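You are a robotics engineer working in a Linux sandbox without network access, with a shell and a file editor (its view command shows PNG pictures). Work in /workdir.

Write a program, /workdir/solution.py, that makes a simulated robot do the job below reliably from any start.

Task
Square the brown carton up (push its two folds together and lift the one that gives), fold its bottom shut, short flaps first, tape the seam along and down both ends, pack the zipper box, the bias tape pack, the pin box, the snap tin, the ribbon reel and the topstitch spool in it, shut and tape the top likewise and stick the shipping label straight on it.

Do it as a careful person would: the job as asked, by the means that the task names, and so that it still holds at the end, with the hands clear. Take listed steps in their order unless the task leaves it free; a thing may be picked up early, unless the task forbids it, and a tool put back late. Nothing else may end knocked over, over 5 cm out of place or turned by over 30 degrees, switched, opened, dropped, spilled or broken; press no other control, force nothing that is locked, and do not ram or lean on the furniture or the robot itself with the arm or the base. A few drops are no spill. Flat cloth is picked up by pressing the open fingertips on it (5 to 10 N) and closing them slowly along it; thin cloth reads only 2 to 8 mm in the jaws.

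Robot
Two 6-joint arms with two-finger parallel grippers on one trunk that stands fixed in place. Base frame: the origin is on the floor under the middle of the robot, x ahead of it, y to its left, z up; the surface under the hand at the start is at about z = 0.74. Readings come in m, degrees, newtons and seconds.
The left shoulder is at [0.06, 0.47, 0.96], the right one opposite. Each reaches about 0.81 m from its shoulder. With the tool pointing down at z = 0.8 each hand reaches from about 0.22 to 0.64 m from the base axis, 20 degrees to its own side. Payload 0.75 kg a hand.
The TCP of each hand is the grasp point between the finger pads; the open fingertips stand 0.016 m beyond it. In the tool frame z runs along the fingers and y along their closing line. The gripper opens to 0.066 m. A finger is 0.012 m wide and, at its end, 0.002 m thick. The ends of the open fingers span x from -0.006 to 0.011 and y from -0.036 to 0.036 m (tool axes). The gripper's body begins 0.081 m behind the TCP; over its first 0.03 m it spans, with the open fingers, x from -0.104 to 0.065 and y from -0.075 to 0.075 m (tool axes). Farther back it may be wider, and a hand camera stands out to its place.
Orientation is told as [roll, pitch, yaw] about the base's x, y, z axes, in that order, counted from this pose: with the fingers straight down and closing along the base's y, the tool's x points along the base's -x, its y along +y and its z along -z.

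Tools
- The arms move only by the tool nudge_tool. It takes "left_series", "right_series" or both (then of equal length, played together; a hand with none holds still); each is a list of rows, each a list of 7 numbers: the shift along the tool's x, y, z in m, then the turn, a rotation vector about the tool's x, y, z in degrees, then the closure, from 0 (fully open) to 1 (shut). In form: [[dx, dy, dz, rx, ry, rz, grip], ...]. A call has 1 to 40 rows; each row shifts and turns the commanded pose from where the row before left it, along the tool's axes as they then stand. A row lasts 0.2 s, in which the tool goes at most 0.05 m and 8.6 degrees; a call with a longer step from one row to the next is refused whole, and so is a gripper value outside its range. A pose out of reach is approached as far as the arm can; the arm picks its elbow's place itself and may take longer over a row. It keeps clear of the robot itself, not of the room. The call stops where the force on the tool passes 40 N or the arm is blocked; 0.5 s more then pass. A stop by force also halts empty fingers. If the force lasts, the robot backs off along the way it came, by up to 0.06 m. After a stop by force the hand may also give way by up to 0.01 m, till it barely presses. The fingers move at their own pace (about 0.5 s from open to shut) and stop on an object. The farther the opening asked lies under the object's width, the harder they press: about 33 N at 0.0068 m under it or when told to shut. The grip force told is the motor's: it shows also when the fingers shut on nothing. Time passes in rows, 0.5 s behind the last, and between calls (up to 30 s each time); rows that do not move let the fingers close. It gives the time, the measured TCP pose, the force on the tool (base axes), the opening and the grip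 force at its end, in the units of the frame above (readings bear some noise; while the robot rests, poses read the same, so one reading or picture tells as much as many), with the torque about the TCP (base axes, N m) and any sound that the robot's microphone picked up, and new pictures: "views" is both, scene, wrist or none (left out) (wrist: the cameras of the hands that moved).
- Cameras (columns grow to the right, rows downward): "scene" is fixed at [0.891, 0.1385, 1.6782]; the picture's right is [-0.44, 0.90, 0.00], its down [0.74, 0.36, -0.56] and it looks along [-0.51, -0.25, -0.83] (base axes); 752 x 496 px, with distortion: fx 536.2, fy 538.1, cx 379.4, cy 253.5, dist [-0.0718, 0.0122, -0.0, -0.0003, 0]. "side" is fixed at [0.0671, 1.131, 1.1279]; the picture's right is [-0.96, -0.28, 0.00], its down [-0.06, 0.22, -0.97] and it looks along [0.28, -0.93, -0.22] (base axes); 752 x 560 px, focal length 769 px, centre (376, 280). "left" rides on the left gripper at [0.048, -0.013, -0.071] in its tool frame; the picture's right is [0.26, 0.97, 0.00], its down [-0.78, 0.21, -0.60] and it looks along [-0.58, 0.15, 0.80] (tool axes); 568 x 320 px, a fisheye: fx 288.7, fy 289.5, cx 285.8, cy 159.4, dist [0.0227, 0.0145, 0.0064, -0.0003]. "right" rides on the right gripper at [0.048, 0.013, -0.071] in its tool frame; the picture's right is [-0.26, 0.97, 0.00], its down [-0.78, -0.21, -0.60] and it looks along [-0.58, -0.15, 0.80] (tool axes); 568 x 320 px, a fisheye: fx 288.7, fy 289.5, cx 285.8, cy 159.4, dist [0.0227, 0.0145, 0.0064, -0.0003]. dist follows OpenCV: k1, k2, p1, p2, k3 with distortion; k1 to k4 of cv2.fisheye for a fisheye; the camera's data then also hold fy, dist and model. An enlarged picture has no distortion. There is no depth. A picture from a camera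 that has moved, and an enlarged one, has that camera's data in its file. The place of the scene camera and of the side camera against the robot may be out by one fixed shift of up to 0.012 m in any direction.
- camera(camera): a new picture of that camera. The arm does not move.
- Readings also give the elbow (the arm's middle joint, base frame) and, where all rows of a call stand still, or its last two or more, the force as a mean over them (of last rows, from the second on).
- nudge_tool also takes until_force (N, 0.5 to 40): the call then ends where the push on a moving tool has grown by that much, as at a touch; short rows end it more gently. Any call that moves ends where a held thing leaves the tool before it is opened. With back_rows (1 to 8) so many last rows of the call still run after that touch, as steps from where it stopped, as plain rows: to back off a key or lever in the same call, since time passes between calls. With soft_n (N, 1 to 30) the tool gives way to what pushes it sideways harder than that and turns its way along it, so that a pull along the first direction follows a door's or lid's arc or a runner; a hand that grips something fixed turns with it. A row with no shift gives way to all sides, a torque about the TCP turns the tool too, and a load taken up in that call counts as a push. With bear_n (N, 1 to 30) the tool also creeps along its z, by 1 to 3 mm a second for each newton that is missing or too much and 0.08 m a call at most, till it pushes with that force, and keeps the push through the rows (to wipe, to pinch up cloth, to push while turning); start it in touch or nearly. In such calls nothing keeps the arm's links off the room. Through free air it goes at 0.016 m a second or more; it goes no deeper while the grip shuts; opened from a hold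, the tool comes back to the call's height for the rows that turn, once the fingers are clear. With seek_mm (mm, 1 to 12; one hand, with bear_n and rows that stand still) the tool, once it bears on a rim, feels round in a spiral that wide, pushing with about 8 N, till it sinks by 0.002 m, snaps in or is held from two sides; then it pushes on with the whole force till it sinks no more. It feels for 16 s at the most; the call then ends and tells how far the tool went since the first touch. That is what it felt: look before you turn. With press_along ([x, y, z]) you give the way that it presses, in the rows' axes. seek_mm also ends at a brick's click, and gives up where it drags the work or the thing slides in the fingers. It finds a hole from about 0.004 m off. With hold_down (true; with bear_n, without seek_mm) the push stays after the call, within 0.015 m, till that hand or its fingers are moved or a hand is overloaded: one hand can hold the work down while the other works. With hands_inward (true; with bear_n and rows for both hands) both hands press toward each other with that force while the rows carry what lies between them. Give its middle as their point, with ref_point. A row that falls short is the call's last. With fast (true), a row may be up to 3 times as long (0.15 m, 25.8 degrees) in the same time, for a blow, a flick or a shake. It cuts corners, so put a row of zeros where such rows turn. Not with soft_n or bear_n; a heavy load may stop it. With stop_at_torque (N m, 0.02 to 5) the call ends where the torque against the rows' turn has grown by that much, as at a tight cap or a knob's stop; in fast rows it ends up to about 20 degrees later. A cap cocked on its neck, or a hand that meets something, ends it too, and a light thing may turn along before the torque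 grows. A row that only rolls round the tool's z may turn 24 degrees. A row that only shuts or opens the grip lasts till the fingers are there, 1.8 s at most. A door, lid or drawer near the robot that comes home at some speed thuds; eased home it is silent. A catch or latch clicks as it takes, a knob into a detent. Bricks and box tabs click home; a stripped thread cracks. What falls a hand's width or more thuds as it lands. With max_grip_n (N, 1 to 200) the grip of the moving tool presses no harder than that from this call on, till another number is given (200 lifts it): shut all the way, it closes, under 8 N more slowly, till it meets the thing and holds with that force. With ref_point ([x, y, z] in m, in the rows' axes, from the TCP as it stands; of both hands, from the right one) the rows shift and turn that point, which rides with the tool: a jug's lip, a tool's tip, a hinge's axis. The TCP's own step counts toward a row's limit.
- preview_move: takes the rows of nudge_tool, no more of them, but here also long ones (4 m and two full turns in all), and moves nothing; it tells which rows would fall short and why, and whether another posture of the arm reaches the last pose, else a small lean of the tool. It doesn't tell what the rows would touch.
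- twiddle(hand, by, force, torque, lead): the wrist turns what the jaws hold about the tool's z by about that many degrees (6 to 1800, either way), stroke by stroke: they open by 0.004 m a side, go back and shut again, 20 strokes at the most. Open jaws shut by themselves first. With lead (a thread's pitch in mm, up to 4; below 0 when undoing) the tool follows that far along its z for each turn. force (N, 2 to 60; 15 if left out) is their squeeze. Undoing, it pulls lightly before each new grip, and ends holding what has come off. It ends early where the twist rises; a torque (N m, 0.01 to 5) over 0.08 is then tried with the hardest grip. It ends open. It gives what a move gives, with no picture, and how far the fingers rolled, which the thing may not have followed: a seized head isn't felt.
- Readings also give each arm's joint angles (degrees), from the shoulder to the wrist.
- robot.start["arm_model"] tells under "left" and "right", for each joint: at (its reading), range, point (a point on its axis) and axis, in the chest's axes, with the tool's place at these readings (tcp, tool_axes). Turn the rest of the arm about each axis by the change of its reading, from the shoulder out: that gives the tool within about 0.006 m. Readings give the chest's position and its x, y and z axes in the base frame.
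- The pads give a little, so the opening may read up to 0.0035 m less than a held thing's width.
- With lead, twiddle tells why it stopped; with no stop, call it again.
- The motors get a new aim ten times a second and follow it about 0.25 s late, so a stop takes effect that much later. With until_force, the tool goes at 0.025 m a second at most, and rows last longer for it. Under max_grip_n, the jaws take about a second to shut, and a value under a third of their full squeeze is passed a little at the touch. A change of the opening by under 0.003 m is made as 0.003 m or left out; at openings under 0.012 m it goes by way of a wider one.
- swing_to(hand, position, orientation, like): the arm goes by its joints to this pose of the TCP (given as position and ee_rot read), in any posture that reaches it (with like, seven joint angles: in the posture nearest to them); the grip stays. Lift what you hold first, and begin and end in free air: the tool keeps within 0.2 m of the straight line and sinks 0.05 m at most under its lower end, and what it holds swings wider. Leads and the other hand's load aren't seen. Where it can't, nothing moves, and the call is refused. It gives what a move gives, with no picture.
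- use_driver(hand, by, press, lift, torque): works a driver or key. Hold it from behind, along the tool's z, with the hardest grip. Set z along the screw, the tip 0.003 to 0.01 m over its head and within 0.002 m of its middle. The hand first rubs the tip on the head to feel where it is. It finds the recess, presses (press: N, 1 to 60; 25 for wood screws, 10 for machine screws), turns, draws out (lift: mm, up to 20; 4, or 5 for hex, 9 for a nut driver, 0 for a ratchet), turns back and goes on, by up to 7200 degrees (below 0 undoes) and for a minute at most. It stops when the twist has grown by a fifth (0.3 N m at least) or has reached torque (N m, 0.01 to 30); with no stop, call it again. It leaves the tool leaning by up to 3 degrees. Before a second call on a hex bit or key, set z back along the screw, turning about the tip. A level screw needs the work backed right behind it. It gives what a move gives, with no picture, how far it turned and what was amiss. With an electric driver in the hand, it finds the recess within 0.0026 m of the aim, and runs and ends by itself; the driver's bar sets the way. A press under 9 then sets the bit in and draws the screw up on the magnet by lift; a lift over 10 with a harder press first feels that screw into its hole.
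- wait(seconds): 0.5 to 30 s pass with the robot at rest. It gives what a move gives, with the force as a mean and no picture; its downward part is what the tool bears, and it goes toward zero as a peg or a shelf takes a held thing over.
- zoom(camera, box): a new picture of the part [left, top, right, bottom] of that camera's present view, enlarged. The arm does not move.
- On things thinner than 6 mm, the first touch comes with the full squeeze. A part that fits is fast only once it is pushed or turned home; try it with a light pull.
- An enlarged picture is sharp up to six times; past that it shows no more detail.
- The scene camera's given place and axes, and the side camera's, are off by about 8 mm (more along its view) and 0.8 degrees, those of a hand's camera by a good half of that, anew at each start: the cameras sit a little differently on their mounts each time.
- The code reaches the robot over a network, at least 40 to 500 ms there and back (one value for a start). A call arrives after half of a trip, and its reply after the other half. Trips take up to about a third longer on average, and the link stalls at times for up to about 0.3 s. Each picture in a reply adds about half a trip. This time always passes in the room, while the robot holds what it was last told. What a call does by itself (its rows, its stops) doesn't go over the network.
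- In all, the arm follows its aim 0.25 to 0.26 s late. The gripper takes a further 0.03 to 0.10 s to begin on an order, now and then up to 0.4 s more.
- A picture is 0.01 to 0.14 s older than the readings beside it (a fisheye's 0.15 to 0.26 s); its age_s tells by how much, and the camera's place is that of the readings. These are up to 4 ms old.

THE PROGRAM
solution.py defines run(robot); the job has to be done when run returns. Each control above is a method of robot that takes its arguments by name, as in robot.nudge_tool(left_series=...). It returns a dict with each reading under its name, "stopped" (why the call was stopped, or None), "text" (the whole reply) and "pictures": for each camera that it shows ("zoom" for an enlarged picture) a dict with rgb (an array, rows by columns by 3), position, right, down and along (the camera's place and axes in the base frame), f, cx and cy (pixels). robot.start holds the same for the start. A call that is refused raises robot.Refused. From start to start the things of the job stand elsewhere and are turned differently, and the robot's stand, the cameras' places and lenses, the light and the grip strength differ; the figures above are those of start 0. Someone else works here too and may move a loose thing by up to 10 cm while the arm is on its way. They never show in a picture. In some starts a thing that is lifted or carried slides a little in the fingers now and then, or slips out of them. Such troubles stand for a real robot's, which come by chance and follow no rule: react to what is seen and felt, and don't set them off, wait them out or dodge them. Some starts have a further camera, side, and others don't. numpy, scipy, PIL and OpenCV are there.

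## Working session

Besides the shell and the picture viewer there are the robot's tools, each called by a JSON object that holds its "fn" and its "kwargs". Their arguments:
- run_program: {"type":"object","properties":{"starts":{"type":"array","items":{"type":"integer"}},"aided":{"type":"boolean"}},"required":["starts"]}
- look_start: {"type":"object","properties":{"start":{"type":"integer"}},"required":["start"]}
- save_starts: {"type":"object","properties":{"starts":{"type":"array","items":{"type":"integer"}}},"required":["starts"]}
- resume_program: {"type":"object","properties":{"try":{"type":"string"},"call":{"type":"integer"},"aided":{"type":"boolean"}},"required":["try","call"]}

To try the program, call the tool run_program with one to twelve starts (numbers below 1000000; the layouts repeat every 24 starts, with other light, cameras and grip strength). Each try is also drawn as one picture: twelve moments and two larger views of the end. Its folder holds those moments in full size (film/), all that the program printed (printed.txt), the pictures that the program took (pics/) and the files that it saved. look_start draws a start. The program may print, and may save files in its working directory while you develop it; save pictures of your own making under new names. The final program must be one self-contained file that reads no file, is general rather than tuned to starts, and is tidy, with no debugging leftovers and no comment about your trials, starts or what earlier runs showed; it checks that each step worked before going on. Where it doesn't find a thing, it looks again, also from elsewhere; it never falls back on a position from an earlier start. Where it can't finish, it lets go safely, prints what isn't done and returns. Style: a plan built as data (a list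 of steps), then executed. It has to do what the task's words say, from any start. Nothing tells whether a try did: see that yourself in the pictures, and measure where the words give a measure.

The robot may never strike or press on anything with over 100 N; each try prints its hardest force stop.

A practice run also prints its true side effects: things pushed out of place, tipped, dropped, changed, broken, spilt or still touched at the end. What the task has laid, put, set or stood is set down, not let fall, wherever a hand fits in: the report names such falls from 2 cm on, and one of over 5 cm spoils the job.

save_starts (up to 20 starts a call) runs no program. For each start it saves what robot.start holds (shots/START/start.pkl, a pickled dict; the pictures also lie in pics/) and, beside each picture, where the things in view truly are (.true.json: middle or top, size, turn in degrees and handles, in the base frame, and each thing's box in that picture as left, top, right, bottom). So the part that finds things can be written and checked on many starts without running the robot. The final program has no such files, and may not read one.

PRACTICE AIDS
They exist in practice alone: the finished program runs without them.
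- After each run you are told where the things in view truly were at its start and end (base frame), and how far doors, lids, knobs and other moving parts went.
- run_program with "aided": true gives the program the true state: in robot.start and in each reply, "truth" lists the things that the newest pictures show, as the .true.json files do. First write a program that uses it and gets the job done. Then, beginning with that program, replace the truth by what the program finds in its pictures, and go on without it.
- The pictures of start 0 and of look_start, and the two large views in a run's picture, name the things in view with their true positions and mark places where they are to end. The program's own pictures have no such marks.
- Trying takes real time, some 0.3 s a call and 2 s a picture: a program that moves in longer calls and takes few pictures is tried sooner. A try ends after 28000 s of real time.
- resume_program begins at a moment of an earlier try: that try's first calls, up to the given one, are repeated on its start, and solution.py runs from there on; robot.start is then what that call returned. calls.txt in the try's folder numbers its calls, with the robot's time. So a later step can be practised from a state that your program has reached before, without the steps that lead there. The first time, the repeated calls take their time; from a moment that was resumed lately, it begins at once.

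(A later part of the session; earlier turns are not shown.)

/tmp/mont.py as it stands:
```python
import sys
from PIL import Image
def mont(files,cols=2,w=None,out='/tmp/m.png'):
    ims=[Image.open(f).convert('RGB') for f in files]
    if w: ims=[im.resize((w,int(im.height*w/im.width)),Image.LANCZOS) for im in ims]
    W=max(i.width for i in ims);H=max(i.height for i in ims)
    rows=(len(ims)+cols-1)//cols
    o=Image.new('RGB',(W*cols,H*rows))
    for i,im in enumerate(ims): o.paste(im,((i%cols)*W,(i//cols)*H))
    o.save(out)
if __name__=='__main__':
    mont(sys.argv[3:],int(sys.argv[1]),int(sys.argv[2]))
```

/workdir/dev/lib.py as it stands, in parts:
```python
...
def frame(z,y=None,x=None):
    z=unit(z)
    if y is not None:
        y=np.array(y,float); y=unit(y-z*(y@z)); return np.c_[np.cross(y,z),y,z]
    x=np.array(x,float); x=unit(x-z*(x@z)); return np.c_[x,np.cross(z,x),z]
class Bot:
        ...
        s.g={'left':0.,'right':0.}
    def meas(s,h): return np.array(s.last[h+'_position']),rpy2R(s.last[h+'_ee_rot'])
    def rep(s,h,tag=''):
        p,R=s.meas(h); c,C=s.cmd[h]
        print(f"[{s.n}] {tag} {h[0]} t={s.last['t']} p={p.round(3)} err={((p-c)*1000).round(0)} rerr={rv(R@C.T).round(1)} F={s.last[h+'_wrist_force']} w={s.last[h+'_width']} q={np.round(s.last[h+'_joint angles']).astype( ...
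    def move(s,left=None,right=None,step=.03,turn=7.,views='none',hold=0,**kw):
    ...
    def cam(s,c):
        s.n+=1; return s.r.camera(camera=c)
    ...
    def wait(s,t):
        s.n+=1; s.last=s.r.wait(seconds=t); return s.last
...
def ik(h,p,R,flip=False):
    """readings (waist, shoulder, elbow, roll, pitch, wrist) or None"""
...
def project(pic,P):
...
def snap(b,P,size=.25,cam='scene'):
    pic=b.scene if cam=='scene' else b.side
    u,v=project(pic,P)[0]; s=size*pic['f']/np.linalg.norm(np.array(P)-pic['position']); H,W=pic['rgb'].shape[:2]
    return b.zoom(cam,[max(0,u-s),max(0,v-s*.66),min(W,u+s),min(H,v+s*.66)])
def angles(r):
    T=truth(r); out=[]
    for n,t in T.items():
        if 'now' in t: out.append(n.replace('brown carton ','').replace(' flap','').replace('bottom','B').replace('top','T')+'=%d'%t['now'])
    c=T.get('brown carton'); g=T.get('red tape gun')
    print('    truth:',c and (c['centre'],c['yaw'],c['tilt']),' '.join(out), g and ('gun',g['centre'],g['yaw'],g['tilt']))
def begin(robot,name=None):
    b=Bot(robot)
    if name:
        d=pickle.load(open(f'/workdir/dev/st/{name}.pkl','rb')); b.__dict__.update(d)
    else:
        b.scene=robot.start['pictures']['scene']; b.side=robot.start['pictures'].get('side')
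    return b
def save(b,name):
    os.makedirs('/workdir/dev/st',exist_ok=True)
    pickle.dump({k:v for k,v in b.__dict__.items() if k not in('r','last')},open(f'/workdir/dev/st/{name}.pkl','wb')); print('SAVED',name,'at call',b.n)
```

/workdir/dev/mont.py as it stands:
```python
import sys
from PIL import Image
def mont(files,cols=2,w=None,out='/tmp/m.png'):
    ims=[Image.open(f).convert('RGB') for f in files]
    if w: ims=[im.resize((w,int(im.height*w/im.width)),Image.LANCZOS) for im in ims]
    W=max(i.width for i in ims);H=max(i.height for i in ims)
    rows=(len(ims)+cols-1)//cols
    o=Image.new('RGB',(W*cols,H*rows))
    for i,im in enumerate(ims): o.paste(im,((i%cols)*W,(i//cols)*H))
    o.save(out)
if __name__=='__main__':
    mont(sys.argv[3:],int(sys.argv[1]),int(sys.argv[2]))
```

```bash
cd /workdir; ls runs/006_start7/pics/*.png; python3 dev/mont.py 2 752 $(ls runs/006_start7/pics/*.png | grep -v 000_ | tail -6)
```

```text
runs/006_start7/pics/000_left.png
runs/006_start7/pics/000_right.png
runs/006_start7/pics/000_scene.png
runs/006_start7/pics/000_side.png
runs/006_start7/pics/001_right.png
runs/006_start7/pics/002_zoom.png
runs/006_start7/pics/003_right.png
runs/006_start7/pics/004_right.png
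runs/006_start7/pics/006_right.png
runs/006_start7/pics/007_right.png
runs/006_start7/pics/009_zoom.png
```

View /tmp/m.png

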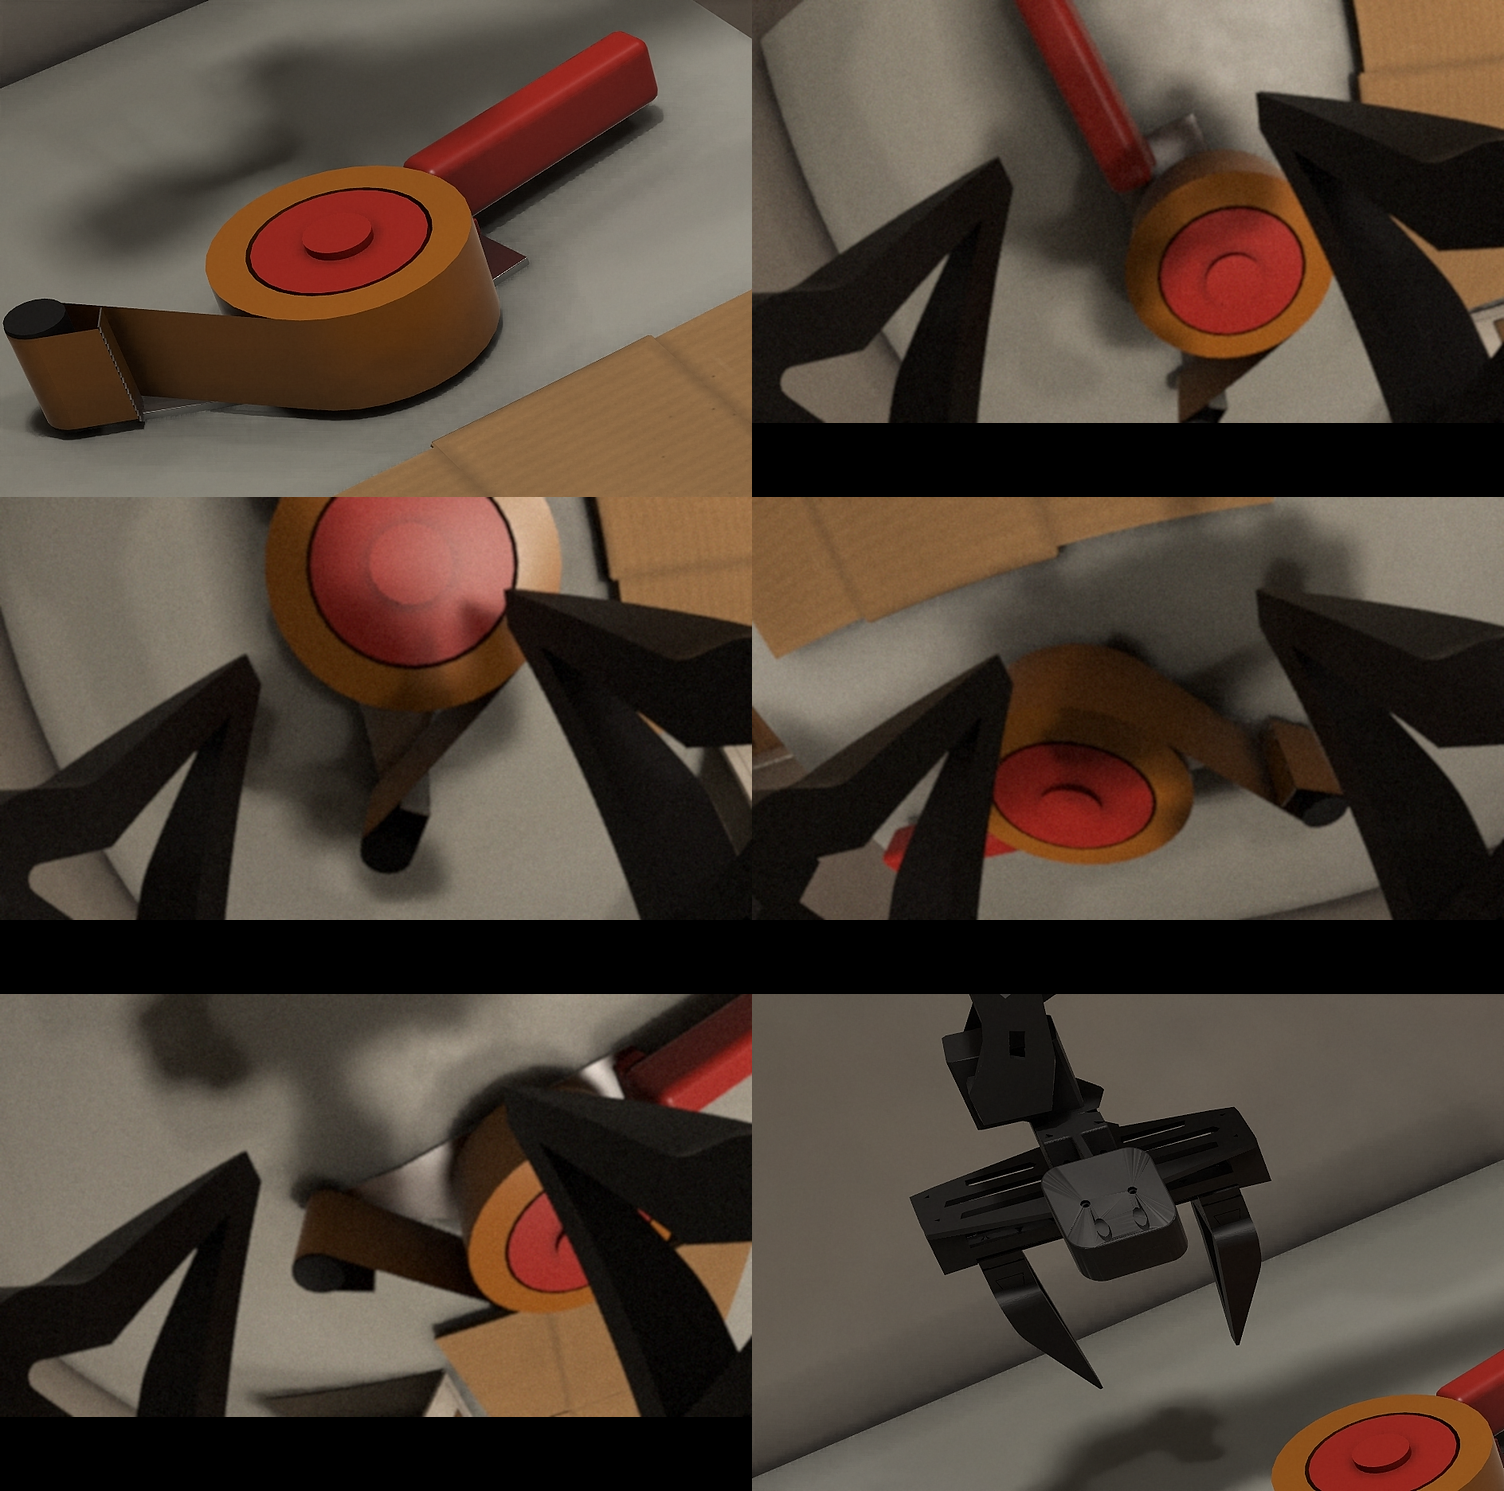

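```bash
cd /workdir; cat > dev/viz.py <<'EOF'
import sys,json,cv2,numpy as np
sys.path.insert(0,'/workdir/dev')
from lib import *
from PIL import Image
def load(f):
    f=f.replace('.png','').replace('.json','')
    p=json.load(open(f+'.json')); p['rgb']=np.array(Image.open(f+'.png').convert('RGB'))
    for k in ('position','right','down','along'): p[k]=np.array(p[k])
    return p
def rect(pic,o,u,v,ur,vr,res=.0005,grid=.01):
    """plane through o; picture right = u, picture up = v"""
    U=np.arange(ur[0],ur[1],res); V=np.arange(vr[1],vr[0],-res)
    P=np.array(o)+U[None,:,None]*np.array(u)+V[:,None,None]*np.array(v)
    px=project(pic,P.reshape(-1,3)).reshape(len(V),len(U),2).astype(np.float32)
    im=cv2.remap(pic['rgb'],px[...,0],px[...,1],cv2.INTER_LINEAR)
    im=(255*(im/255.)**.7).astype(np.uint8)
    if grid:
        g=im.copy()
        for a in np.arange(np.ceil(ur[0]/grid),ur[1]/grid):
            x=int((a*grid-ur[0])/res); cv2.line(g,(x,0),(x,9999),(255,255,255) if a%5 else (0,255,255),1)
            if a%5==0: cv2.putText(im,'%d'%round(a*grid*1000),(x+2,12),0,.4,(255,255,0));cv2.putText(g,'%d'%round(a*grid*1000),(x+2,12),0,.4,(255,255,0))
        for a in np.arange(np.ceil(vr[0]/grid),vr[1]/grid):
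            y=int((vr[1]-a*grid)/res); cv2.line(g,(0,y),(9999,y),(255,255,255) if a%5 else (0,255,255),1)
            if a%5==0: cv2.putText(im,'%d'%round(a*grid*1000),(2,y-2),0,.4,(255,255,0));cv2.putText(g,'%d'%round(a*grid*1000),(2,y-2),0,.4,(255,255,0))
        im=cv2.addWeighted(im,.75,g,.25,0)
    return im
def show(ims,cols=1,out='/tmp/m.png'):
    W=max(i.shape[1] for i in ims);H=max(i.shape[0] for i in ims); rows=(len(ims)+cols-1)//cols
    o=np.zeros((H*rows,W*cols,3),np.uint8)
    for k,i in enumerate(ims): o[k//cols*H:k//cols*H+i.shape[0],k%cols*W:k%cols*W+i.shape[1]]=i if i.ndim==3 else i[...,None]
    Image.fromarray(o).save(out)
EOF
python3 - <<'EOF'
import sys; sys.path.insert(0,'dev')
from viz import *
p=load('runs/006_start7/pics/002_zoom.png'); a=np.radians(10)
u=[np.cos(a),np.sin(a),0]; v=[-np.sin(a),np.cos(a),0]
show([rect(p,[.456,-.546,.793],u,v,(-.18,.18),(-.08,.11),.0003)])
EOF
```

```text
(no output)
```

View /tmp/m.png

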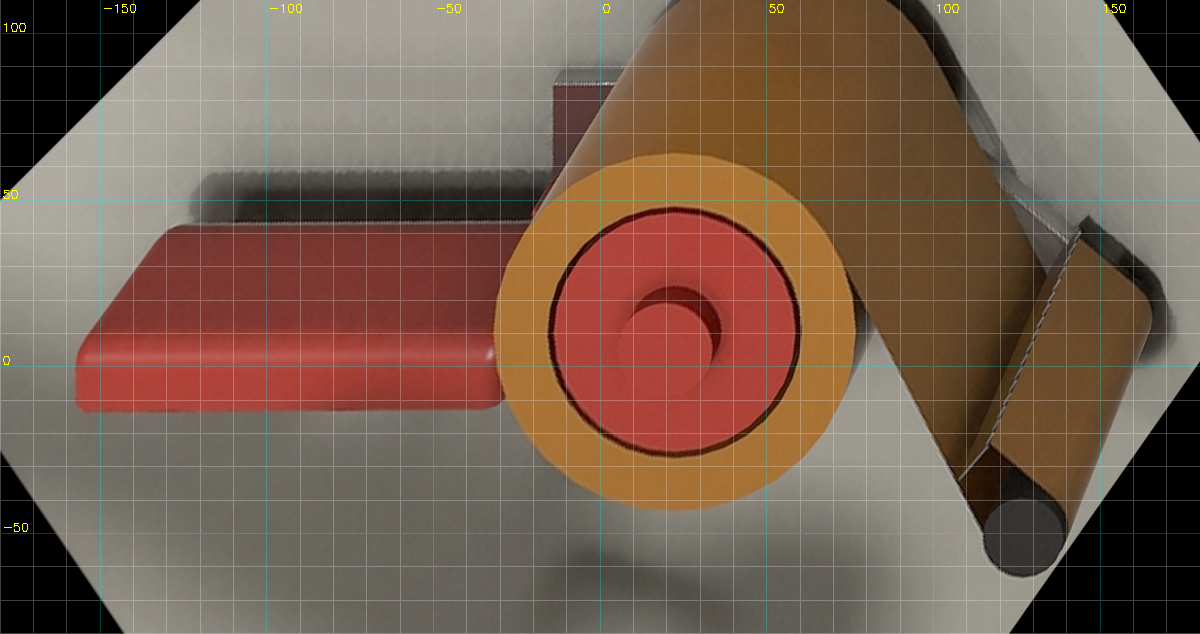

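```bash
cd /workdir
cat > solution.py <<'EOF'
import sys
sys.path.insert(0,'/workdir/dev')
from lib import *
def tip(h,P,R,y=0):
    return np.array(P)-R@np.array([0,y,.016])
def run(robot):
    b=begin(robot)
    c=np.array([.477,-.055,.74])
    RL=frame([.25,-.3,-.9],y=[1,0,0]); RL=frame(RL[:,2],y=np.cross(RL[:,2],[0,0,1]));
    RL=frame([0,-.35,-.93],y=[1,0,0])
    RR=frame([0,1,-1],y=[0,1,1])
    pl=tip('left',c+[0,.135,0],RL); pr=tip('right',c+[0,-.305,0],RR,-.034)
    print(ik('left',pl,RL),ik('right',pr,RR))
    b.move(left=(pl+[0,0,.08],RL),right=(pr+[0,0,.08],RR),step=.04,turn=8.5)
    r=b.move(left=(pl+[0,0,.003],RL),right=(pr+[0,0,.003],RR),views='both'); b.rep('left'); b.rep('right'); angles(r)
    b.move(left=(pl+[0,-.012,.0],RL),right=(pr+[0,.02,.0],RR))
    for a in (15,30,50,70,90):
        W=[]
        A=np.radians(a); f=c+[0,-.12-.17*np.cos(A),.17*np.sin(A)]
        r=b.move(right=(tip('right',f+[0,.0,-.01-.03*a/90],RR,-.034),RR),step=.015,views='scene'); b.rep('left'); b.rep('right'); angles(r)
    save(b,'sq90')
    r=b.move(right=(b.cmd['right'][0]+[0,-.08,.05],RR),step=.015,views='scene'); angles(r)
    b.wait(5); angles(b.cam('scene'))
EOF
```

```text
(no output)
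```

{"fn": "run_program", "kwargs": {"starts": [23], "aided": true}}

```text
start 23: the program ran to its end; ended at 22 s after 11 calls; force stops 0; side effects: parcel right is still touched; parcel left is still touched; picture: runs/007_start23/film.png
truly, at the start (base frame, m): brown carton middle [0.477, -0.055, 0.742], turned -90.0 degrees; zipper box middle [0.337, 0.163, 0.754], turned -59.0 degrees; brown carton inside top [0.432, -0.055, 0.828], turned -90.0 degrees; bias tape pack middle [0.474, 0.132, 0.751], turned 70.0 degrees; pin box middle [0.558, 0.334, 0.752], turned 9.0 degrees; snap tin middle [0.445, 0.342, 0.755], turned 91.0 degrees; ribbon reel middle [0.467, 0.267, 0.754], turned 104.0 degrees; topstitch spool middle [0.377, 0.316, 0.768], turned 40.0 degrees; shipping label middle [0.672, 0.21, 0.815], turned -90.0 degrees; brown carton left bottom flap middle [0.387, -0.02, 0.749], turned to 0.0 degrees (shut 90.0, open 0.0); brown carton front bottom flap middle [0.383, -0.055, 0.742], turned to 0.0 degrees (shut 90.0, open 0.0); brown carton back bottom flap middle [0.383, -0.225, 0.752], turned to 0.0 degrees (shut 90.0, open 0.0); brown carton left wall middle [0.477, -0.02, 0.749], turned to 2.0 degrees (shut 90.0, open 0.0); brown carton right bottom flap middle [0.387, -0.26, 0.745], turned to -0.0 degrees (shut 90.0, open 0.0); brown carton back wall middle [0.477, -0.225, 0.752], turned to 178.0 degrees (shut 90.0, open 0.0); brown carton right wall middle [0.477, -0.26, 0.745], turned to 2.0 degrees (shut 90.0, open 0.0)
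truly, at the end (base frame, m): brown carton middle [0.484, -0.038, 0.798], turned -89.0 degrees; zipper box middle [0.337, 0.163, 0.754], turned -59.0 degrees; brown carton inside top [0.439, 0.002, 0.874], turned -89.0 degrees; bias tape pack middle [0.478, 0.14, 0.751], turned 70.0 degrees; pin box middle [0.558, 0.334, 0.752], turned 9.0 degrees; snap tin middle [0.445, 0.342, 0.755], turned 91.0 degrees; ribbon reel middle [0.467, 0.267, 0.754], turned 104.0 degrees; topstitch spool middle [0.377, 0.316, 0.768], turned 40.0 degrees; shipping label middle [0.672, 0.21, 0.815], turned -90.0 degrees; brown carton right wall middle [0.486, -0.218, 0.897], turned to 2.2 degrees (shut 90.0, open 0.0); brown carton back wall middle [0.486, -0.183, 0.887], turned to 177.8 degrees (shut 90.0, open 0.0); brown carton left wall middle [0.484, -0.004, 0.788], turned to 2.2 degrees (shut 90.0, open 0.0); brown carton right bottom flap middle [0.396, -0.218, 0.897], turned to -0.0 degrees (shut 90.0, open 0.0); brown carton back bottom flap middle [0.392, -0.184, 0.887], turned to 0.0 degrees (shut 90.0, open 0.0); brown carton right top flap middle [0.576, -0.217, 0.897], turned to -0.0 degrees (shut 90.0, open 0.0); brown carton left top flap middle [0.574, -0.003, 0.788], turned to 0.0 degrees (shut 90.0, open 0.0)
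truly, parts that move: brown carton left bottom flap turns from 90 (shut) to 0 (open) degrees: 0 at the start, 0 to 0 on the way, 0 at the end; brown carton front bottom flap turns from 90 (shut) to 0 (open) degrees: 0 at the start, 0 to 0 on the way, 0 at the end; brown carton back bottom flap turns from 90 (shut) to 0 (open) degrees: 0 at the start, 0 to 0 on the way, 0 at the end; brown carton left wall turns from 90 (shut) to 0 (open) degrees: 2 at the start, 2 to 2.2 on the way, 2.2 at the end; brown carton right bottom flap turns from 90 (shut) to 0 (open) degrees: -0 at the start, -0 to -0 on the way, -0 at the end; brown carton back wall turns from 90 (shut) to 0 (open) degrees: 178 at the start, 177.8 to 178 on the way, 177.8 at the end; brown carton right wall turns from 90 (shut) to 0 (open) degrees: 2 at the start, 2 to 2.2 on the way, 2.2 at the end; brown carton left top flap turns from 90 (shut) to 0 (open) degrees: 0 at the start, 0 to 0 on the way, 0 at the end
1 0.1] F=[-4.4, -0.1, 3.9] w=0.066 q=[ -2  38   0 104  58  58 -44] 
    truth: ([0.477, -0.055, 0.742], -90.0, 0) right wall=2 left wall=2 back wall=178 right B=0 right T=0 left B=0 left T=0 None
[4]  l t=6.7 p=[0.482 0.078 0.76 ] err=[5. 5. 5.] rerr=[ 0.  -0.4  0.2] F=[-5.0, 5.6, 3.9] w=0.066 q=[ 37  51   0  70  22  48 -65] 
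[4]  r t=6.7 p=[ 0.473 -0.324  0.792] err=[ -4.   2. -13.] rerr=[ 0.9  1.5 -0.3] F=[2.7, 0.0, -3.3] w=0.066 q=[  0  37   0 104  58  58 -40] 
    truth: ([0.476, -0.051, 0.746], -90.0, 2) right wall=2 left wall=2 back wall=178 right B=0 right T=0 left T=0 left B=0 None
[5]  l t=8.2 p=[0.482 0.078 0.76 ] err=[5. 5. 5.] rerr=[ 0.1 -0.5  0.1] F=[-4.6, 6.3, 4.1] w=0.066 q=[ 38  51   0  70  22  48 -66] 
[5]  r t=8.2 p=[ 0.473 -0.31   0.826] err=[ -4.  -1. -15.] rerr=[ 0.7  1.9 -0.4] F=[1.4, -0.9, -2.9] w=0.066 q=[  2  32   0 104  56  59 -34] 
    truth: ([0.477, -0.051, 0.758], -90.0, 8) right wall=2 left wall=2 back wall=178 right B=0 right T=0 back B=0 left T=0 None
[6]  l t=9.9 p=[0.482 0.078 0.76 ] err=[5. 4. 5.] rerr=[ 0.1 -0.5  0.1] F=[-2.4, 3.9, 3.8] w=0.066 q=[ 38  51   0  70  22  48 -65] 
[6]  r t=9.9 p=[ 0.473 -0.273  0.864] err=[ -4.  -1. -15.] rerr=[ 0.5  2.1 -0.3] F=[0.2, -0.6, -3.4] w=0.066 q=[  8  28   0 102  56  60 -25] 
    truth: ([0.478, -0.047, 0.775], -89.0, 16) right wall=2 back wall=177 right B=0 left wall=2 back B=0 right T=0 left T=0 None
[7]  l t=11.5 p=[0.482 0.078 0.76 ] err=[5. 5. 5.] rerr=[ 0.2 -0.8 -0.4] F=[-3.2, 7.3, 3.7] w=0.0656 q=[ 38  51   0  69  21  48 -66] 
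[7]  r t=11.5 p=[ 0.478 -0.231  0.89 ] err=[  1. -10. -12.] rerr=[ 0.1  1.5 -0.8] F=[0.8, -8.3, 1.2] w=0.066 q=[ 13  26   0  99  55  58 -18] 
    truth: ([0.479, -0.042, 0.789], -89.0, 23) right wall=2 back wall=177 right B=0 left wall=2 back B=0 right T=0 back T=0 None
[8]  l t=13.2 p=[0.492 0.092 0.759] err=[16. 18.  4.] rerr=[ 1.  -1.3  0.2] F=[-2.0, 15.7, 11.3] w=0.0658 q=[ 36  51   0  69  20  48 -66] 
[8]  r t=13.2 p=[ 0.501 -0.205  0.915] err=[ 24. -42.   9.] rerr=[ 0.  -1.6 -3.8] F=[-3.8, -25.6, 11.4] w=0.0661 q=[ 16  26   0  94  54  55 -11] 
    truth: ([0.492, -0.024, 0.796], -87.0, 27) right wall=2 back wall=177 left wall=2 right B=0 right T=0 back B=0 back T=0 None
SAVED sq90 at call 8
    truth: ([0.484, -0.037, 0.798], -89.0, 28) right wall=2 back wall=177 left wall=2 right B=0 back B=0 right T=0 left T=0 None
    truth: ([0.484, -0.038, 0.798], -89.0, 28) right wall=2 back wall=177 left wall=2 right B=0 back B=0 right T=0 left T=0 None
```

```bash
cd /workdir; ls runs/007_start23/pics/*.png | xargs -n1 basename | tr '\n' ' '; cd runs/007_start23/pics; python3 ../../../dev/mont.py 2 640 $(ls *.png | grep -v 000_ | head -4) $(ls *scene.png | tail -3 | head -1)
```

```text
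000_left.png 000_right.png 000_scene.png 000_side.png 002_left.png 002_right.png 002_scene.png 004_scene.png 005_scene.png 006_scene.png 007_scene.png 008_scene.png 009_scene.png 012_scene.png 
```

View /tmp/m.png

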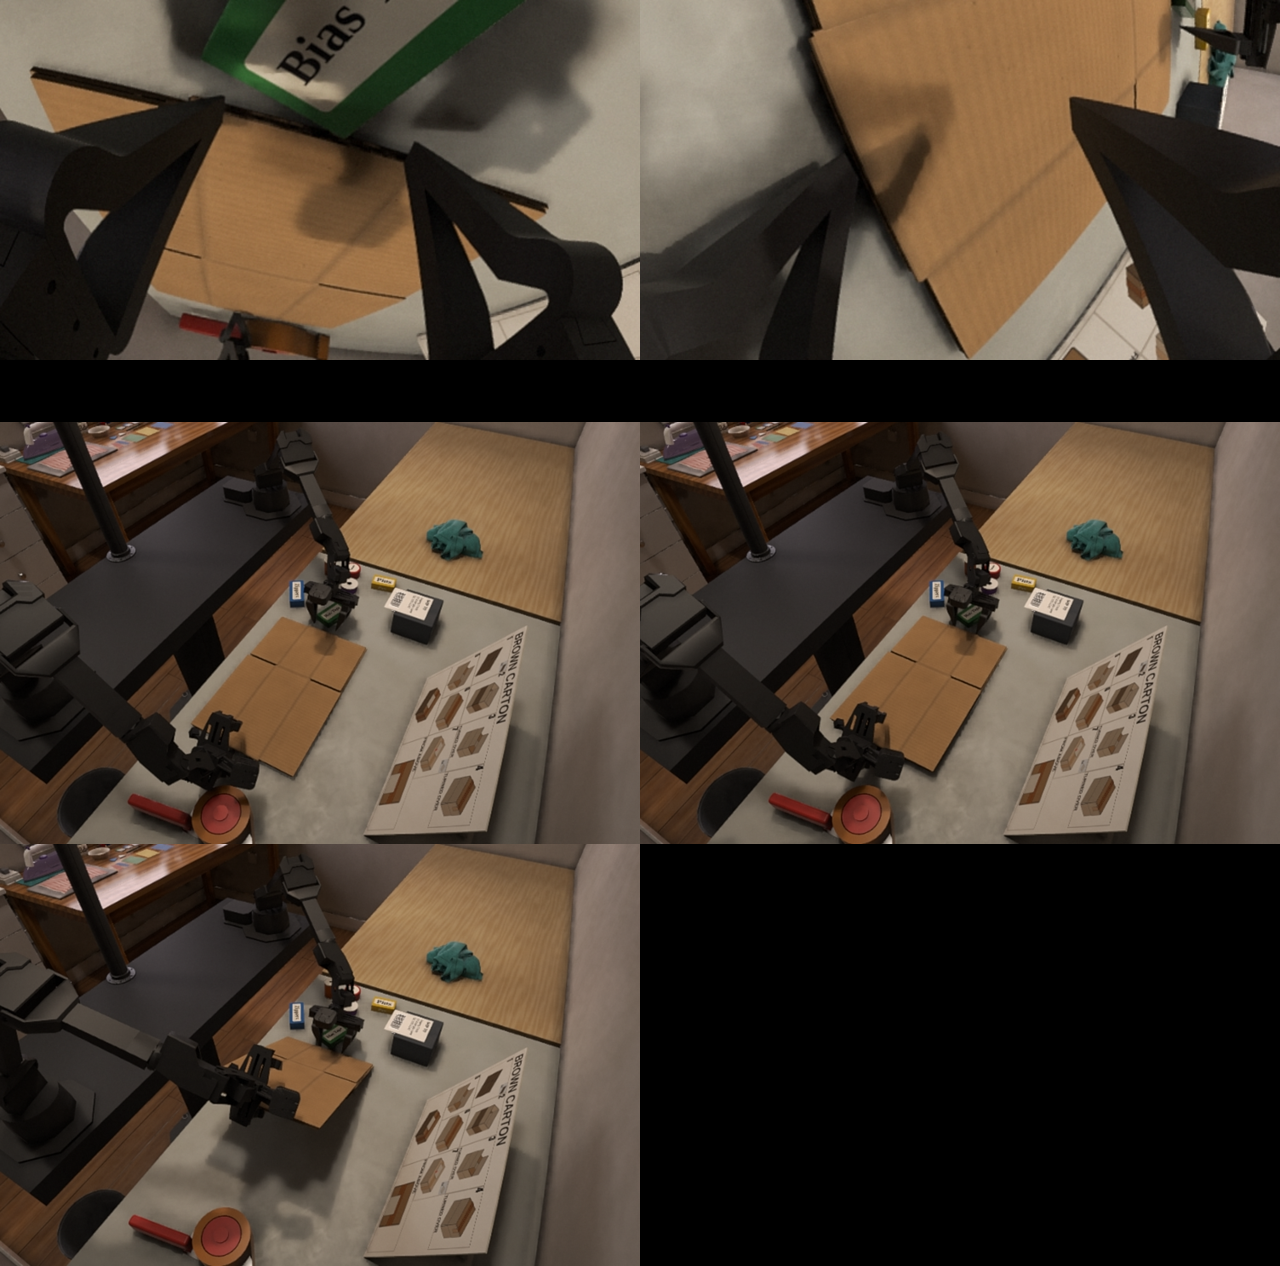

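```bash
cd /workdir; cat > solution.py <<'EOF'
import sys
sys.path.insert(0,'/workdir/dev')
from lib import *
def tip(h,P,R,y=0):
    return np.array(P)-R@np.array([0,y,.016])
def run(robot):
    b=begin(robot)
    c=np.array([.477,-.055,.74])
    RL=frame([0,-.35,-.93],y=[1,0,0])
    RR=frame([0,.35,-.93],y=[-1,0,0])
    pl=tip('left',c+[0,.135,0],RL); pr=tip('right',c+[0,-.315,0],RR)
    b.move(left=(pl+[0,0,.08],RL),right=(pr+[0,0,.08],RR),step=.04,turn=8.5)
    r=b.move(left=(pl+[0,0,-.003],RL),right=(pr+[0,0,.003],RR)); b.rep('left'); b.rep('right')
    b.move(left=(pl+[0,-.015,-.003],RL),right=(pr+[0,.025,.003],RR))
    for a in range(6):
        r=b.move(left=(b.cmd['left'][0]+[0,-.008,0],RL),right=(b.cmd['right'][0]+[0,.01,0],RR),step=.005,views='scene'); b.rep('left'); b.rep('right'); angles(r)
        if r['stopped']: break
    save(b,'push')
    snap(b,c+[0,.12,0],.1);snap(b,c+[0,-.29,0],.1)
EOF
```

```text
(no output)
```

{"fn": "run_program", "kwargs": {"starts": [23], "aided": true}}

```text
start 23: the program ran to its end; ended at 11 s after 9 calls; force stops 1, the hardest at 40 N; side effects: parcel is still touched; parcel right is still touched; parcel left is still touched; picture: runs/008_start23/film.png
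truly, at the start (base frame, m): brown carton middle [0.477, -0.055, 0.742], turned -90.0 degrees; zipper box middle [0.337, 0.163, 0.754], turned -59.0 degrees; brown carton inside top [0.432, -0.055, 0.828], turned -90.0 degrees; bias tape pack middle [0.474, 0.132, 0.751], turned 70.0 degrees; pin box middle [0.558, 0.334, 0.752], turned 9.0 degrees; snap tin middle [0.445, 0.342, 0.755], turned 91.0 degrees; ribbon reel middle [0.467, 0.267, 0.754], turned 104.0 degrees; topstitch spool middle [0.377, 0.316, 0.768], turned 40.0 degrees; shipping label middle [0.672, 0.21, 0.815], turned -90.0 degrees; brown carton left bottom flap middle [0.387, -0.02, 0.749], turned to 0.0 degrees (shut 90.0, open 0.0); brown carton front bottom flap middle [0.383, -0.055, 0.742], turned to 0.0 degrees (shut 90.0, open 0.0); brown carton back bottom flap middle [0.383, -0.225, 0.752], turned to 0.0 degrees (shut 90.0, open 0.0); brown carton left wall middle [0.477, -0.02, 0.749], turned to 2.0 degrees (shut 90.0, open 0.0); brown carton right bottom flap middle [0.387, -0.26, 0.745], turned to -0.0 degrees (shut 90.0, open 0.0); brown carton back wall middle [0.477, -0.225, 0.752], turned to 178.0 degrees (shut 90.0, open 0.0); brown carton right wall middle [0.477, -0.26, 0.745], turned to 2.0 degrees (shut 90.0, open 0.0)
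truly, at the end (base frame, m): brown carton middle [0.487, -0.053, 0.742], turned -90.0 degrees; zipper box middle [0.337, 0.163, 0.754], turned -59.0 degrees; brown carton inside top [0.443, -0.053, 0.829], turned -90.0 degrees; bias tape pack middle [0.474, 0.132, 0.751], turned 70.0 degrees; pin box middle [0.558, 0.334, 0.752], turned 9.0 degrees; snap tin middle [0.445, 0.342, 0.755], turned 91.0 degrees; ribbon reel middle [0.467, 0.267, 0.754], turned 104.0 degrees; topstitch spool middle [0.377, 0.316, 0.768], turned 40.0 degrees; shipping label middle [0.672, 0.21, 0.815], turned -90.0 degrees; brown carton right wall middle [0.489, -0.258, 0.745], turned to 2.0 degrees (shut 90.0, open 0.0); brown carton left wall middle [0.487, -0.018, 0.749], turned to 2.0 degrees (shut 90.0, open 0.0); brown carton left top flap middle [0.577, -0.017, 0.749], turned to 0.0 degrees (shut 90.0, open 0.0); brown carton right bottom flap middle [0.399, -0.259, 0.745], turned to -0.0 degrees (shut 90.0, open 0.0); brown carton back wall middle [0.488, -0.223, 0.752], turned to 178.0 degrees (shut 90.0, open 0.0); brown carton right top flap middle [0.579, -0.257, 0.745], turned to 0.0 degrees (shut 90.0, open 0.0); brown carton left bottom flap middle [0.397, -0.018, 0.749], turned to 0.0 degrees (shut 90.0, open 0.0)
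truly, parts that move: brown carton left bottom flap turns from 90 (shut) to 0 (open) degrees: 0 at the start, 0 to 0 on the way, 0 at the end; brown carton front bottom flap turns from 90 (shut) to 0 (open) degrees: 0 at the start, 0 to 0 on the way, 0 at the end; brown carton back bottom flap turns from 90 (shut) to 0 (open) degrees: 0 at the start, 0 to 0 on the way, 0 at the end; brown carton left wall turns from 90 (shut) to 0 (open) degrees: 2 at the start, 2 to 2 on the way, 2 at the end; brown carton right bottom flap turns from 90 (shut) to 0 (open) degrees: -0 at the start, -0 to -0 on the way, -0 at the end; brown carton back wall turns from 90 (shut) to 0 (open) degrees: 178 at the start, 178 to 178 on the way, 178 at the end; brown carton right wall turns from 90 (shut) to 0 (open) degrees: 2 at the start, 2 to 2 on the way, 2 at the end; brown carton left top flap turns from 90 (shut) to 0 (open) degrees: 0 at the start, 0 to 0 on the way, 0 at the end
p=[0.478 0.084 0.76 ] err=[ 1. -2.  8.] rerr=[ 0.  -0.2 -0. ] F=[-3.6, 3.8, 6.8] w=0.0656 q=[ 37  50   0  72  22  48 -67] 
[2]  r t=4.2 p=[ 0.478 -0.37   0.764] err=[2. 5. 6.] rerr=[ 1.  -0.5  0.2] F=[1.1, 0.2, 1.0] w=0.066 q=[   4   34    0  104   32   44 -110] 
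[4]  l t=6.3 p=[0.487 0.077 0.76 ] err=[10. 14.  8.] rerr=[ 0.8 -0.5  0.1] F=[-11.5, 18.7, 11.7] w=0.0648 q=[ 37  52   0  67  20  50 -64] 
[4]  r t=6.3 p=[ 0.478 -0.35   0.76 ] err=[ 1. -9.  2.] rerr=[ 0.4  0.1 -1.5] F=[-3.9, -9.9, 2.7] w=0.066 q=[   7   35    0  104   31   43 -106] 
    truth: ([0.476, -0.051, 0.743], -89.0, 0) left wall=2 left T=0 back wall=178 right T=0 left B=0 front T=0 ('gun', [0.506, -0.496, 0.769], 10.0, 0)
[5]  l t=7.6 p=[0.491 0.076 0.76 ] err=[14. 21.  8.] rerr=[ 1.5 -0.9 -0.5] F=[-5.4, 22.2, 11.6] w=0.0658 q=[ 38  54   0  65  19  51 -64] 
[5]  r t=7.6 p=[ 0.48 -0.35  0.76] err=[  3. -19.   2.] rerr=[-0.   0.  -1.9] F=[-7.6, -18.7, 12.3] w=0.066 q=[   7   35    0  103   31   43 -104] 
    truth: ([0.479, -0.051, 0.743], -89.0, 0) left wall=2 left T=0 back wall=178 right T=0 left B=0 front T=0 ('gun', [0.506, -0.496, 0.769], 10.0, 0)
[6]  l t=8.9 p=[0.497 0.074 0.759] err=[20. 28.  7.] rerr=[ 2.  -1.5 -1.3] F=[-13.4, 30.3, 16.4] w=0.0648 q=[ 38  54   0  63  18  52 -64] 
[6]  r t=8.9 p=[ 0.483 -0.35   0.76 ] err=[  6. -30.   2.] rerr=[-0.5 -0.2 -2.6] F=[-4.7, -23.8, 5.2] w=0.0658 q=[   7   35    0  103   30   42 -103] 
    truth: ([0.485, -0.052, 0.742], -89.0, 0) left wall=2 left T=0 back wall=178 right T=0 left B=0 front T=0 ('gun', [0.506, -0.496, 0.769], 10.0, 0)
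STOP stopped in row 2 (left hand): the force on the tool passed its limit at 40 N (the readings are from after the stop); the commanded pose is now the measured one
[7]  l t=10.3 p=[0.5   0.074 0.759] err=[0. 0. 0.] rerr=[0. 0. 0.] F=[3.7, -1.9, 6.1] w=0.0658 q=[ 37  55   0  61  18  53 -64] stopped in row 2 (left hand): the force on the tool passed its limit at 40 N (the readings are from after the stop); the commanded pose is now the measured one
[7]  r t=10.3 p=[ 0.484 -0.351  0.76 ] err=[0. 0. 0.] rerr=[0. 0. 0.] F=[-1.6, -0.9, 4.8] w=0.0656 q=[   7   35    0  102   30   42 -103] stopped in row 2 (left hand): the force on the tool passed its limit at 40 N (the readings are from after the stop); the commanded pose is now the measured one
    truth: ([0.487, -0.053, 0.742], -90.0, 0) left wall=2 left T=0 back wall=178 right T=0 left B=0 front T=0 ('gun', [0.506, -0.496, 0.769], 10.0, 0)
SAVED push at call 7
```

```bash
cd /workdir/runs/008_start23/pics; python3 ../../../dev/mont.py 2 752 *zoom.png
```

```text
(no output)
```

View /tmp/m.png

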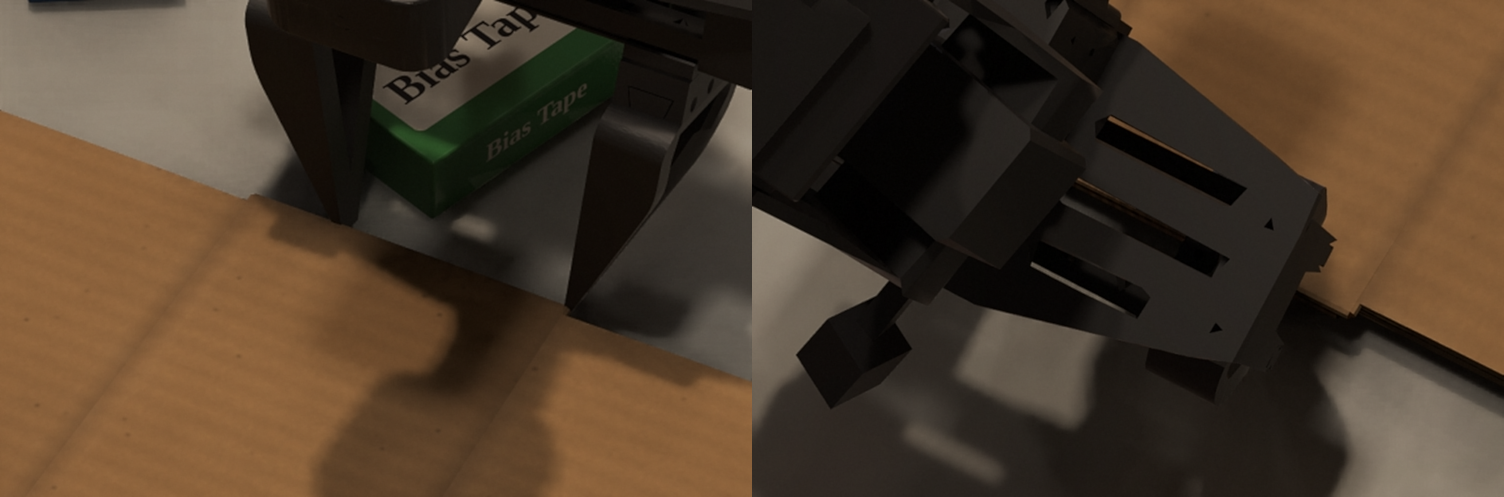

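```bash
cd /workdir; cat runs/008_start23/calls.txt; cat > solution.py <<'EOF'
import sys
sys.path.insert(0,'/workdir/dev')
from lib import *
def tip(h,P,R,y=0):
    return np.array(P)-R@np.array([0,y,.016])
def run(robot):
    b=begin(robot,'push'); b.n=5
    c=np.array([.477,-.055,.74])
    RL=frame([0,-.35,-.93],y=[1,0,0])
    RR=frame([0,.35,-.93],y=[-1,0,0])
    pl=tip('left',c+[0,.135,0],RL); pr=tip('right',c+[0,-.315,0],RR)
    b.cmd={'left':(pl+[0,-.031,-.003],RL),'right':(pr+[0,.045,.003],RR)}
    p0=b.cmd['right'][0]
    for a in (5,10,15,25,40,55):
        A=np.radians(a)
        r=b.move(right=(p0+[0,.17*(1-np.cos(A)),.17*np.sin(A)],RR),step=.008,views='scene'); b.rep('left'); b.rep('right'); angles(r)
        if r['stopped']: break
    save(b,'push2')
EOF
```

```text
1 2.9 s nudge_tool
2 4.2 s nudge_tool
3 5.2 s nudge_tool
4 6.3 s nudge_tool
5 7.6 s nudge_tool
6 8.9 s nudge_tool
7 10.3 s nudge_tool
8 10.7 s zoom
9 11.1 s zoom
```

{"fn": "resume_program", "kwargs": {"try": "008_start23", "call": 5, "aided": true}}

```text
start 23: the program ran to its end; ended at 18 s after 6 calls; force stops 0; side effects: parcel right is still touched; parcel left is still touched; picture: runs/009_start23/film.png
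truly, at the start (base frame, m): brown carton middle [0.477, -0.055, 0.742], turned -90.0 degrees; zipper box middle [0.337, 0.163, 0.754], turned -59.0 degrees; brown carton inside top [0.432, -0.055, 0.828], turned -90.0 degrees; bias tape pack middle [0.474, 0.132, 0.751], turned 70.0 degrees; pin box middle [0.558, 0.334, 0.752], turned 9.0 degrees; snap tin middle [0.445, 0.342, 0.755], turned 91.0 degrees; ribbon reel middle [0.467, 0.267, 0.754], turned 104.0 degrees; topstitch spool middle [0.377, 0.316, 0.768], turned 40.0 degrees; shipping label middle [0.672, 0.21, 0.815], turned -90.0 degrees; brown carton left bottom flap middle [0.387, -0.02, 0.749], turned to 0.0 degrees (shut 90.0, open 0.0); brown carton front bottom flap middle [0.383, -0.055, 0.742], turned to 0.0 degrees (shut 90.0, open 0.0); brown carton back bottom flap middle [0.383, -0.225, 0.752], turned to 0.0 degrees (shut 90.0, open 0.0); brown carton left wall middle [0.477, -0.02, 0.749], turned to 2.0 degrees (shut 90.0, open 0.0); brown carton right bottom flap middle [0.387, -0.26, 0.745], turned to -0.0 degrees (shut 90.0, open 0.0); brown carton back wall middle [0.477, -0.225, 0.752], turned to 178.0 degrees (shut 90.0, open 0.0); brown carton right wall middle [0.477, -0.26, 0.745], turned to 2.0 degrees (shut 90.0, open 0.0)
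truly, at the end (base frame, m): brown carton middle [0.489, -0.047, 0.776], turned -87.0 degrees; zipper box middle [0.337, 0.163, 0.754], turned -59.0 degrees; brown carton inside top [0.443, -0.025, 0.859], turned -87.0 degrees; bias tape pack middle [0.474, 0.132, 0.751], turned 70.0 degrees; pin box middle [0.558, 0.334, 0.752], turned 9.0 degrees; snap tin middle [0.445, 0.342, 0.755], turned 91.0 degrees; ribbon reel middle [0.467, 0.267, 0.754], turned 104.0 degrees; topstitch spool middle [0.377, 0.316, 0.768], turned 40.0 degrees; shipping label middle [0.672, 0.21, 0.815], turned -90.0 degrees; brown carton left wall middle [0.487, -0.012, 0.772], turned to 2.0 degrees (shut 90.0, open 0.0); brown carton right wall middle [0.499, -0.243, 0.837], turned to 2.0 degrees (shut 90.0, open 0.0); brown carton left top flap middle [0.577, -0.007, 0.772], turned to -0.1 degrees (shut 90.0, open 0.0); brown carton right bottom flap middle [0.409, -0.247, 0.837], turned to -0.0 degrees (shut 90.0, open 0.0); brown carton back wall middle [0.497, -0.207, 0.834], turned to 178.0 degrees (shut 90.0, open 0.0); brown carton left bottom flap middle [0.397, -0.016, 0.772], turned to 0.0 degrees (shut 90.0, open 0.0); brown carton right top flap middle [0.588, -0.238, 0.837], turned to 0.3 degrees (shut 90.0, open 0.0)
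truly, parts that move: brown carton left bottom flap turns from 90 (shut) to 0 (open) degrees: 0 at the start, 0 to 0 on the way, 0 at the end; brown carton front bottom flap turns from 90 (shut) to 0 (open) degrees: 0 at the start, 0 to 0 on the way, 0 at the end; brown carton back bottom flap turns from 90 (shut) to 0 (open) degrees: 0 at the start, 0 to 0 on the way, 0 at the end; brown carton left wall turns from 90 (shut) to 0 (open) degrees: 2 at the start, 2 to 2 on the way, 2 at the end; brown carton right bottom flap turns from 90 (shut) to 0 (open) degrees: -0 at the start, -0 to -0 on the way, -0 at the end; brown carton back wall turns from 90 (shut) to 0 (open) degrees: 178 at the start, 178 to 178 on the way, 178 at the end; brown carton right wall turns from 90 (shut) to 0 (open) degrees: 2 at the start, 2 to 2 on the way, 2 at the end; brown carton left top flap turns from 90 (shut) to 0 (open) degrees: 0 at the start, -0.1 to 0 on the way, -0.1 at the end
96, 0.769], 10.0, 0)
[7]  l t=10.2 p=[0.494 0.076 0.76 ] err=[17. 21.  8.] rerr=[ 1.5 -1.3 -0.7] F=[-7.6, 21.1, 13.2] w=0.0655 q=[ 37  54   0  64  19  51 -64] 
[7]  r t=10.2 p=[ 0.476 -0.35   0.771] err=[ -1. -21. -17.] rerr=[-0.7  1.7 -2.4] F=[0.9, -16.4, -2.8] w=0.066 q=[   7   34    0  103   29   45 -101] 
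    truth: ([0.48, -0.052, 0.745], -90.0, 1) left wall=2 left T=0 back wall=178 right T=0 left B=0 front T=0 ('gun', [0.506, -0.496, 0.769], 10.0, 0)
[8]  l t=11.5 p=[0.494 0.076 0.76 ] err=[17. 21.  8.] rerr=[ 1.5 -1.3 -0.7] F=[-7.1, 20.7, 12.0] w=0.0653 q=[ 37  54   0  64  19  51 -64] 
[8]  r t=11.5 p=[ 0.475 -0.349  0.784] err=[ -2. -24. -18.] rerr=[-0.9  1.9 -2.3] F=[-0.1, -18.0, -2.1] w=0.066 q=[  7  32   0 103  27  47 -99] 
    truth: ([0.48, -0.052, 0.749], -90.0, 3) left wall=2 left T=0 back wall=178 right T=0 left B=0 front T=0 ('gun', [0.506, -0.496, 0.769], 10.0, 0)
[9]  l t=13.2 p=[0.494 0.076 0.759] err=[17. 21.  7.] rerr=[ 1.6 -1.5 -1.2] F=[-8.6, 23.2, 13.0] w=0.0648 q=[ 37  54   0  64  19  51 -64] 
[9]  r t=13.2 p=[ 0.478 -0.345  0.813] err=[  1. -30. -17.] rerr=[-1.4  1.4 -1.9] F=[0.7, -21.7, -0.8] w=0.066 q=[  8  29   0 102  25  51 -96] 
    truth: ([0.481, -0.051, 0.757], -90.0, 7) left wall=2 left T=0 back wall=178 right T=0 left B=0 front T=0 back B=0 None
[10]  l t=15.3 p=[0.496 0.077 0.759] err=[19. 23.  7.] rerr=[ 1.7 -1.7 -0.9] F=[-4.2, 20.1, 11.6] w=0.066 q=[ 37  54   0  64  18  51 -64] 
[10]  r t=15.3 p=[ 0.484 -0.335  0.851] err=[  7. -44. -16.] rerr=[-2.   0.9 -1.6] F=[-0.7, -24.8, 1.6] w=0.066 q=[ 10  25   0  98  22  56 -92] 
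    truth: ([0.484, -0.048, 0.769], -89.0, 13) left wall=2 left T=0 back wall=178 left B=0 right T=0 front T=0 back B=0 None
STOP stopped in row 6 (right hand): the arm was blocked (hand on something outside); the commanded pose is now the measured one
[11]  l t=17.4 p=[0.496 0.077 0.76 ] err=[19. 22.  8.] rerr=[ 1.4 -1.2  0.3] F=[-2.1, 2.5, 1.4] w=0.0658 q=[ 37  54   0  64  19  51 -63] stopped in row 6 (right hand): the arm was blocked (hand on something outside); the commanded pose is now the measured one
[11]  r t=17.4 p=[ 0.496 -0.333  0.877] err=[0. 0. 0.] rerr=[0. 0. 0.] F=[1.8, -0.7, 1.2] w=0.066 q=[ 10  24   0  95  21  59 -87] stopped in row 6 (right hand): the arm was blocked (hand on something outside); the commanded pose is now the measured one
    truth: ([0.488, -0.047, 0.776], -87.0, 16) left wall=2 left T=0 back wall=178 left B=0 right T=0 front T=0 back B=0 None
SAVED push2 at call 11
```

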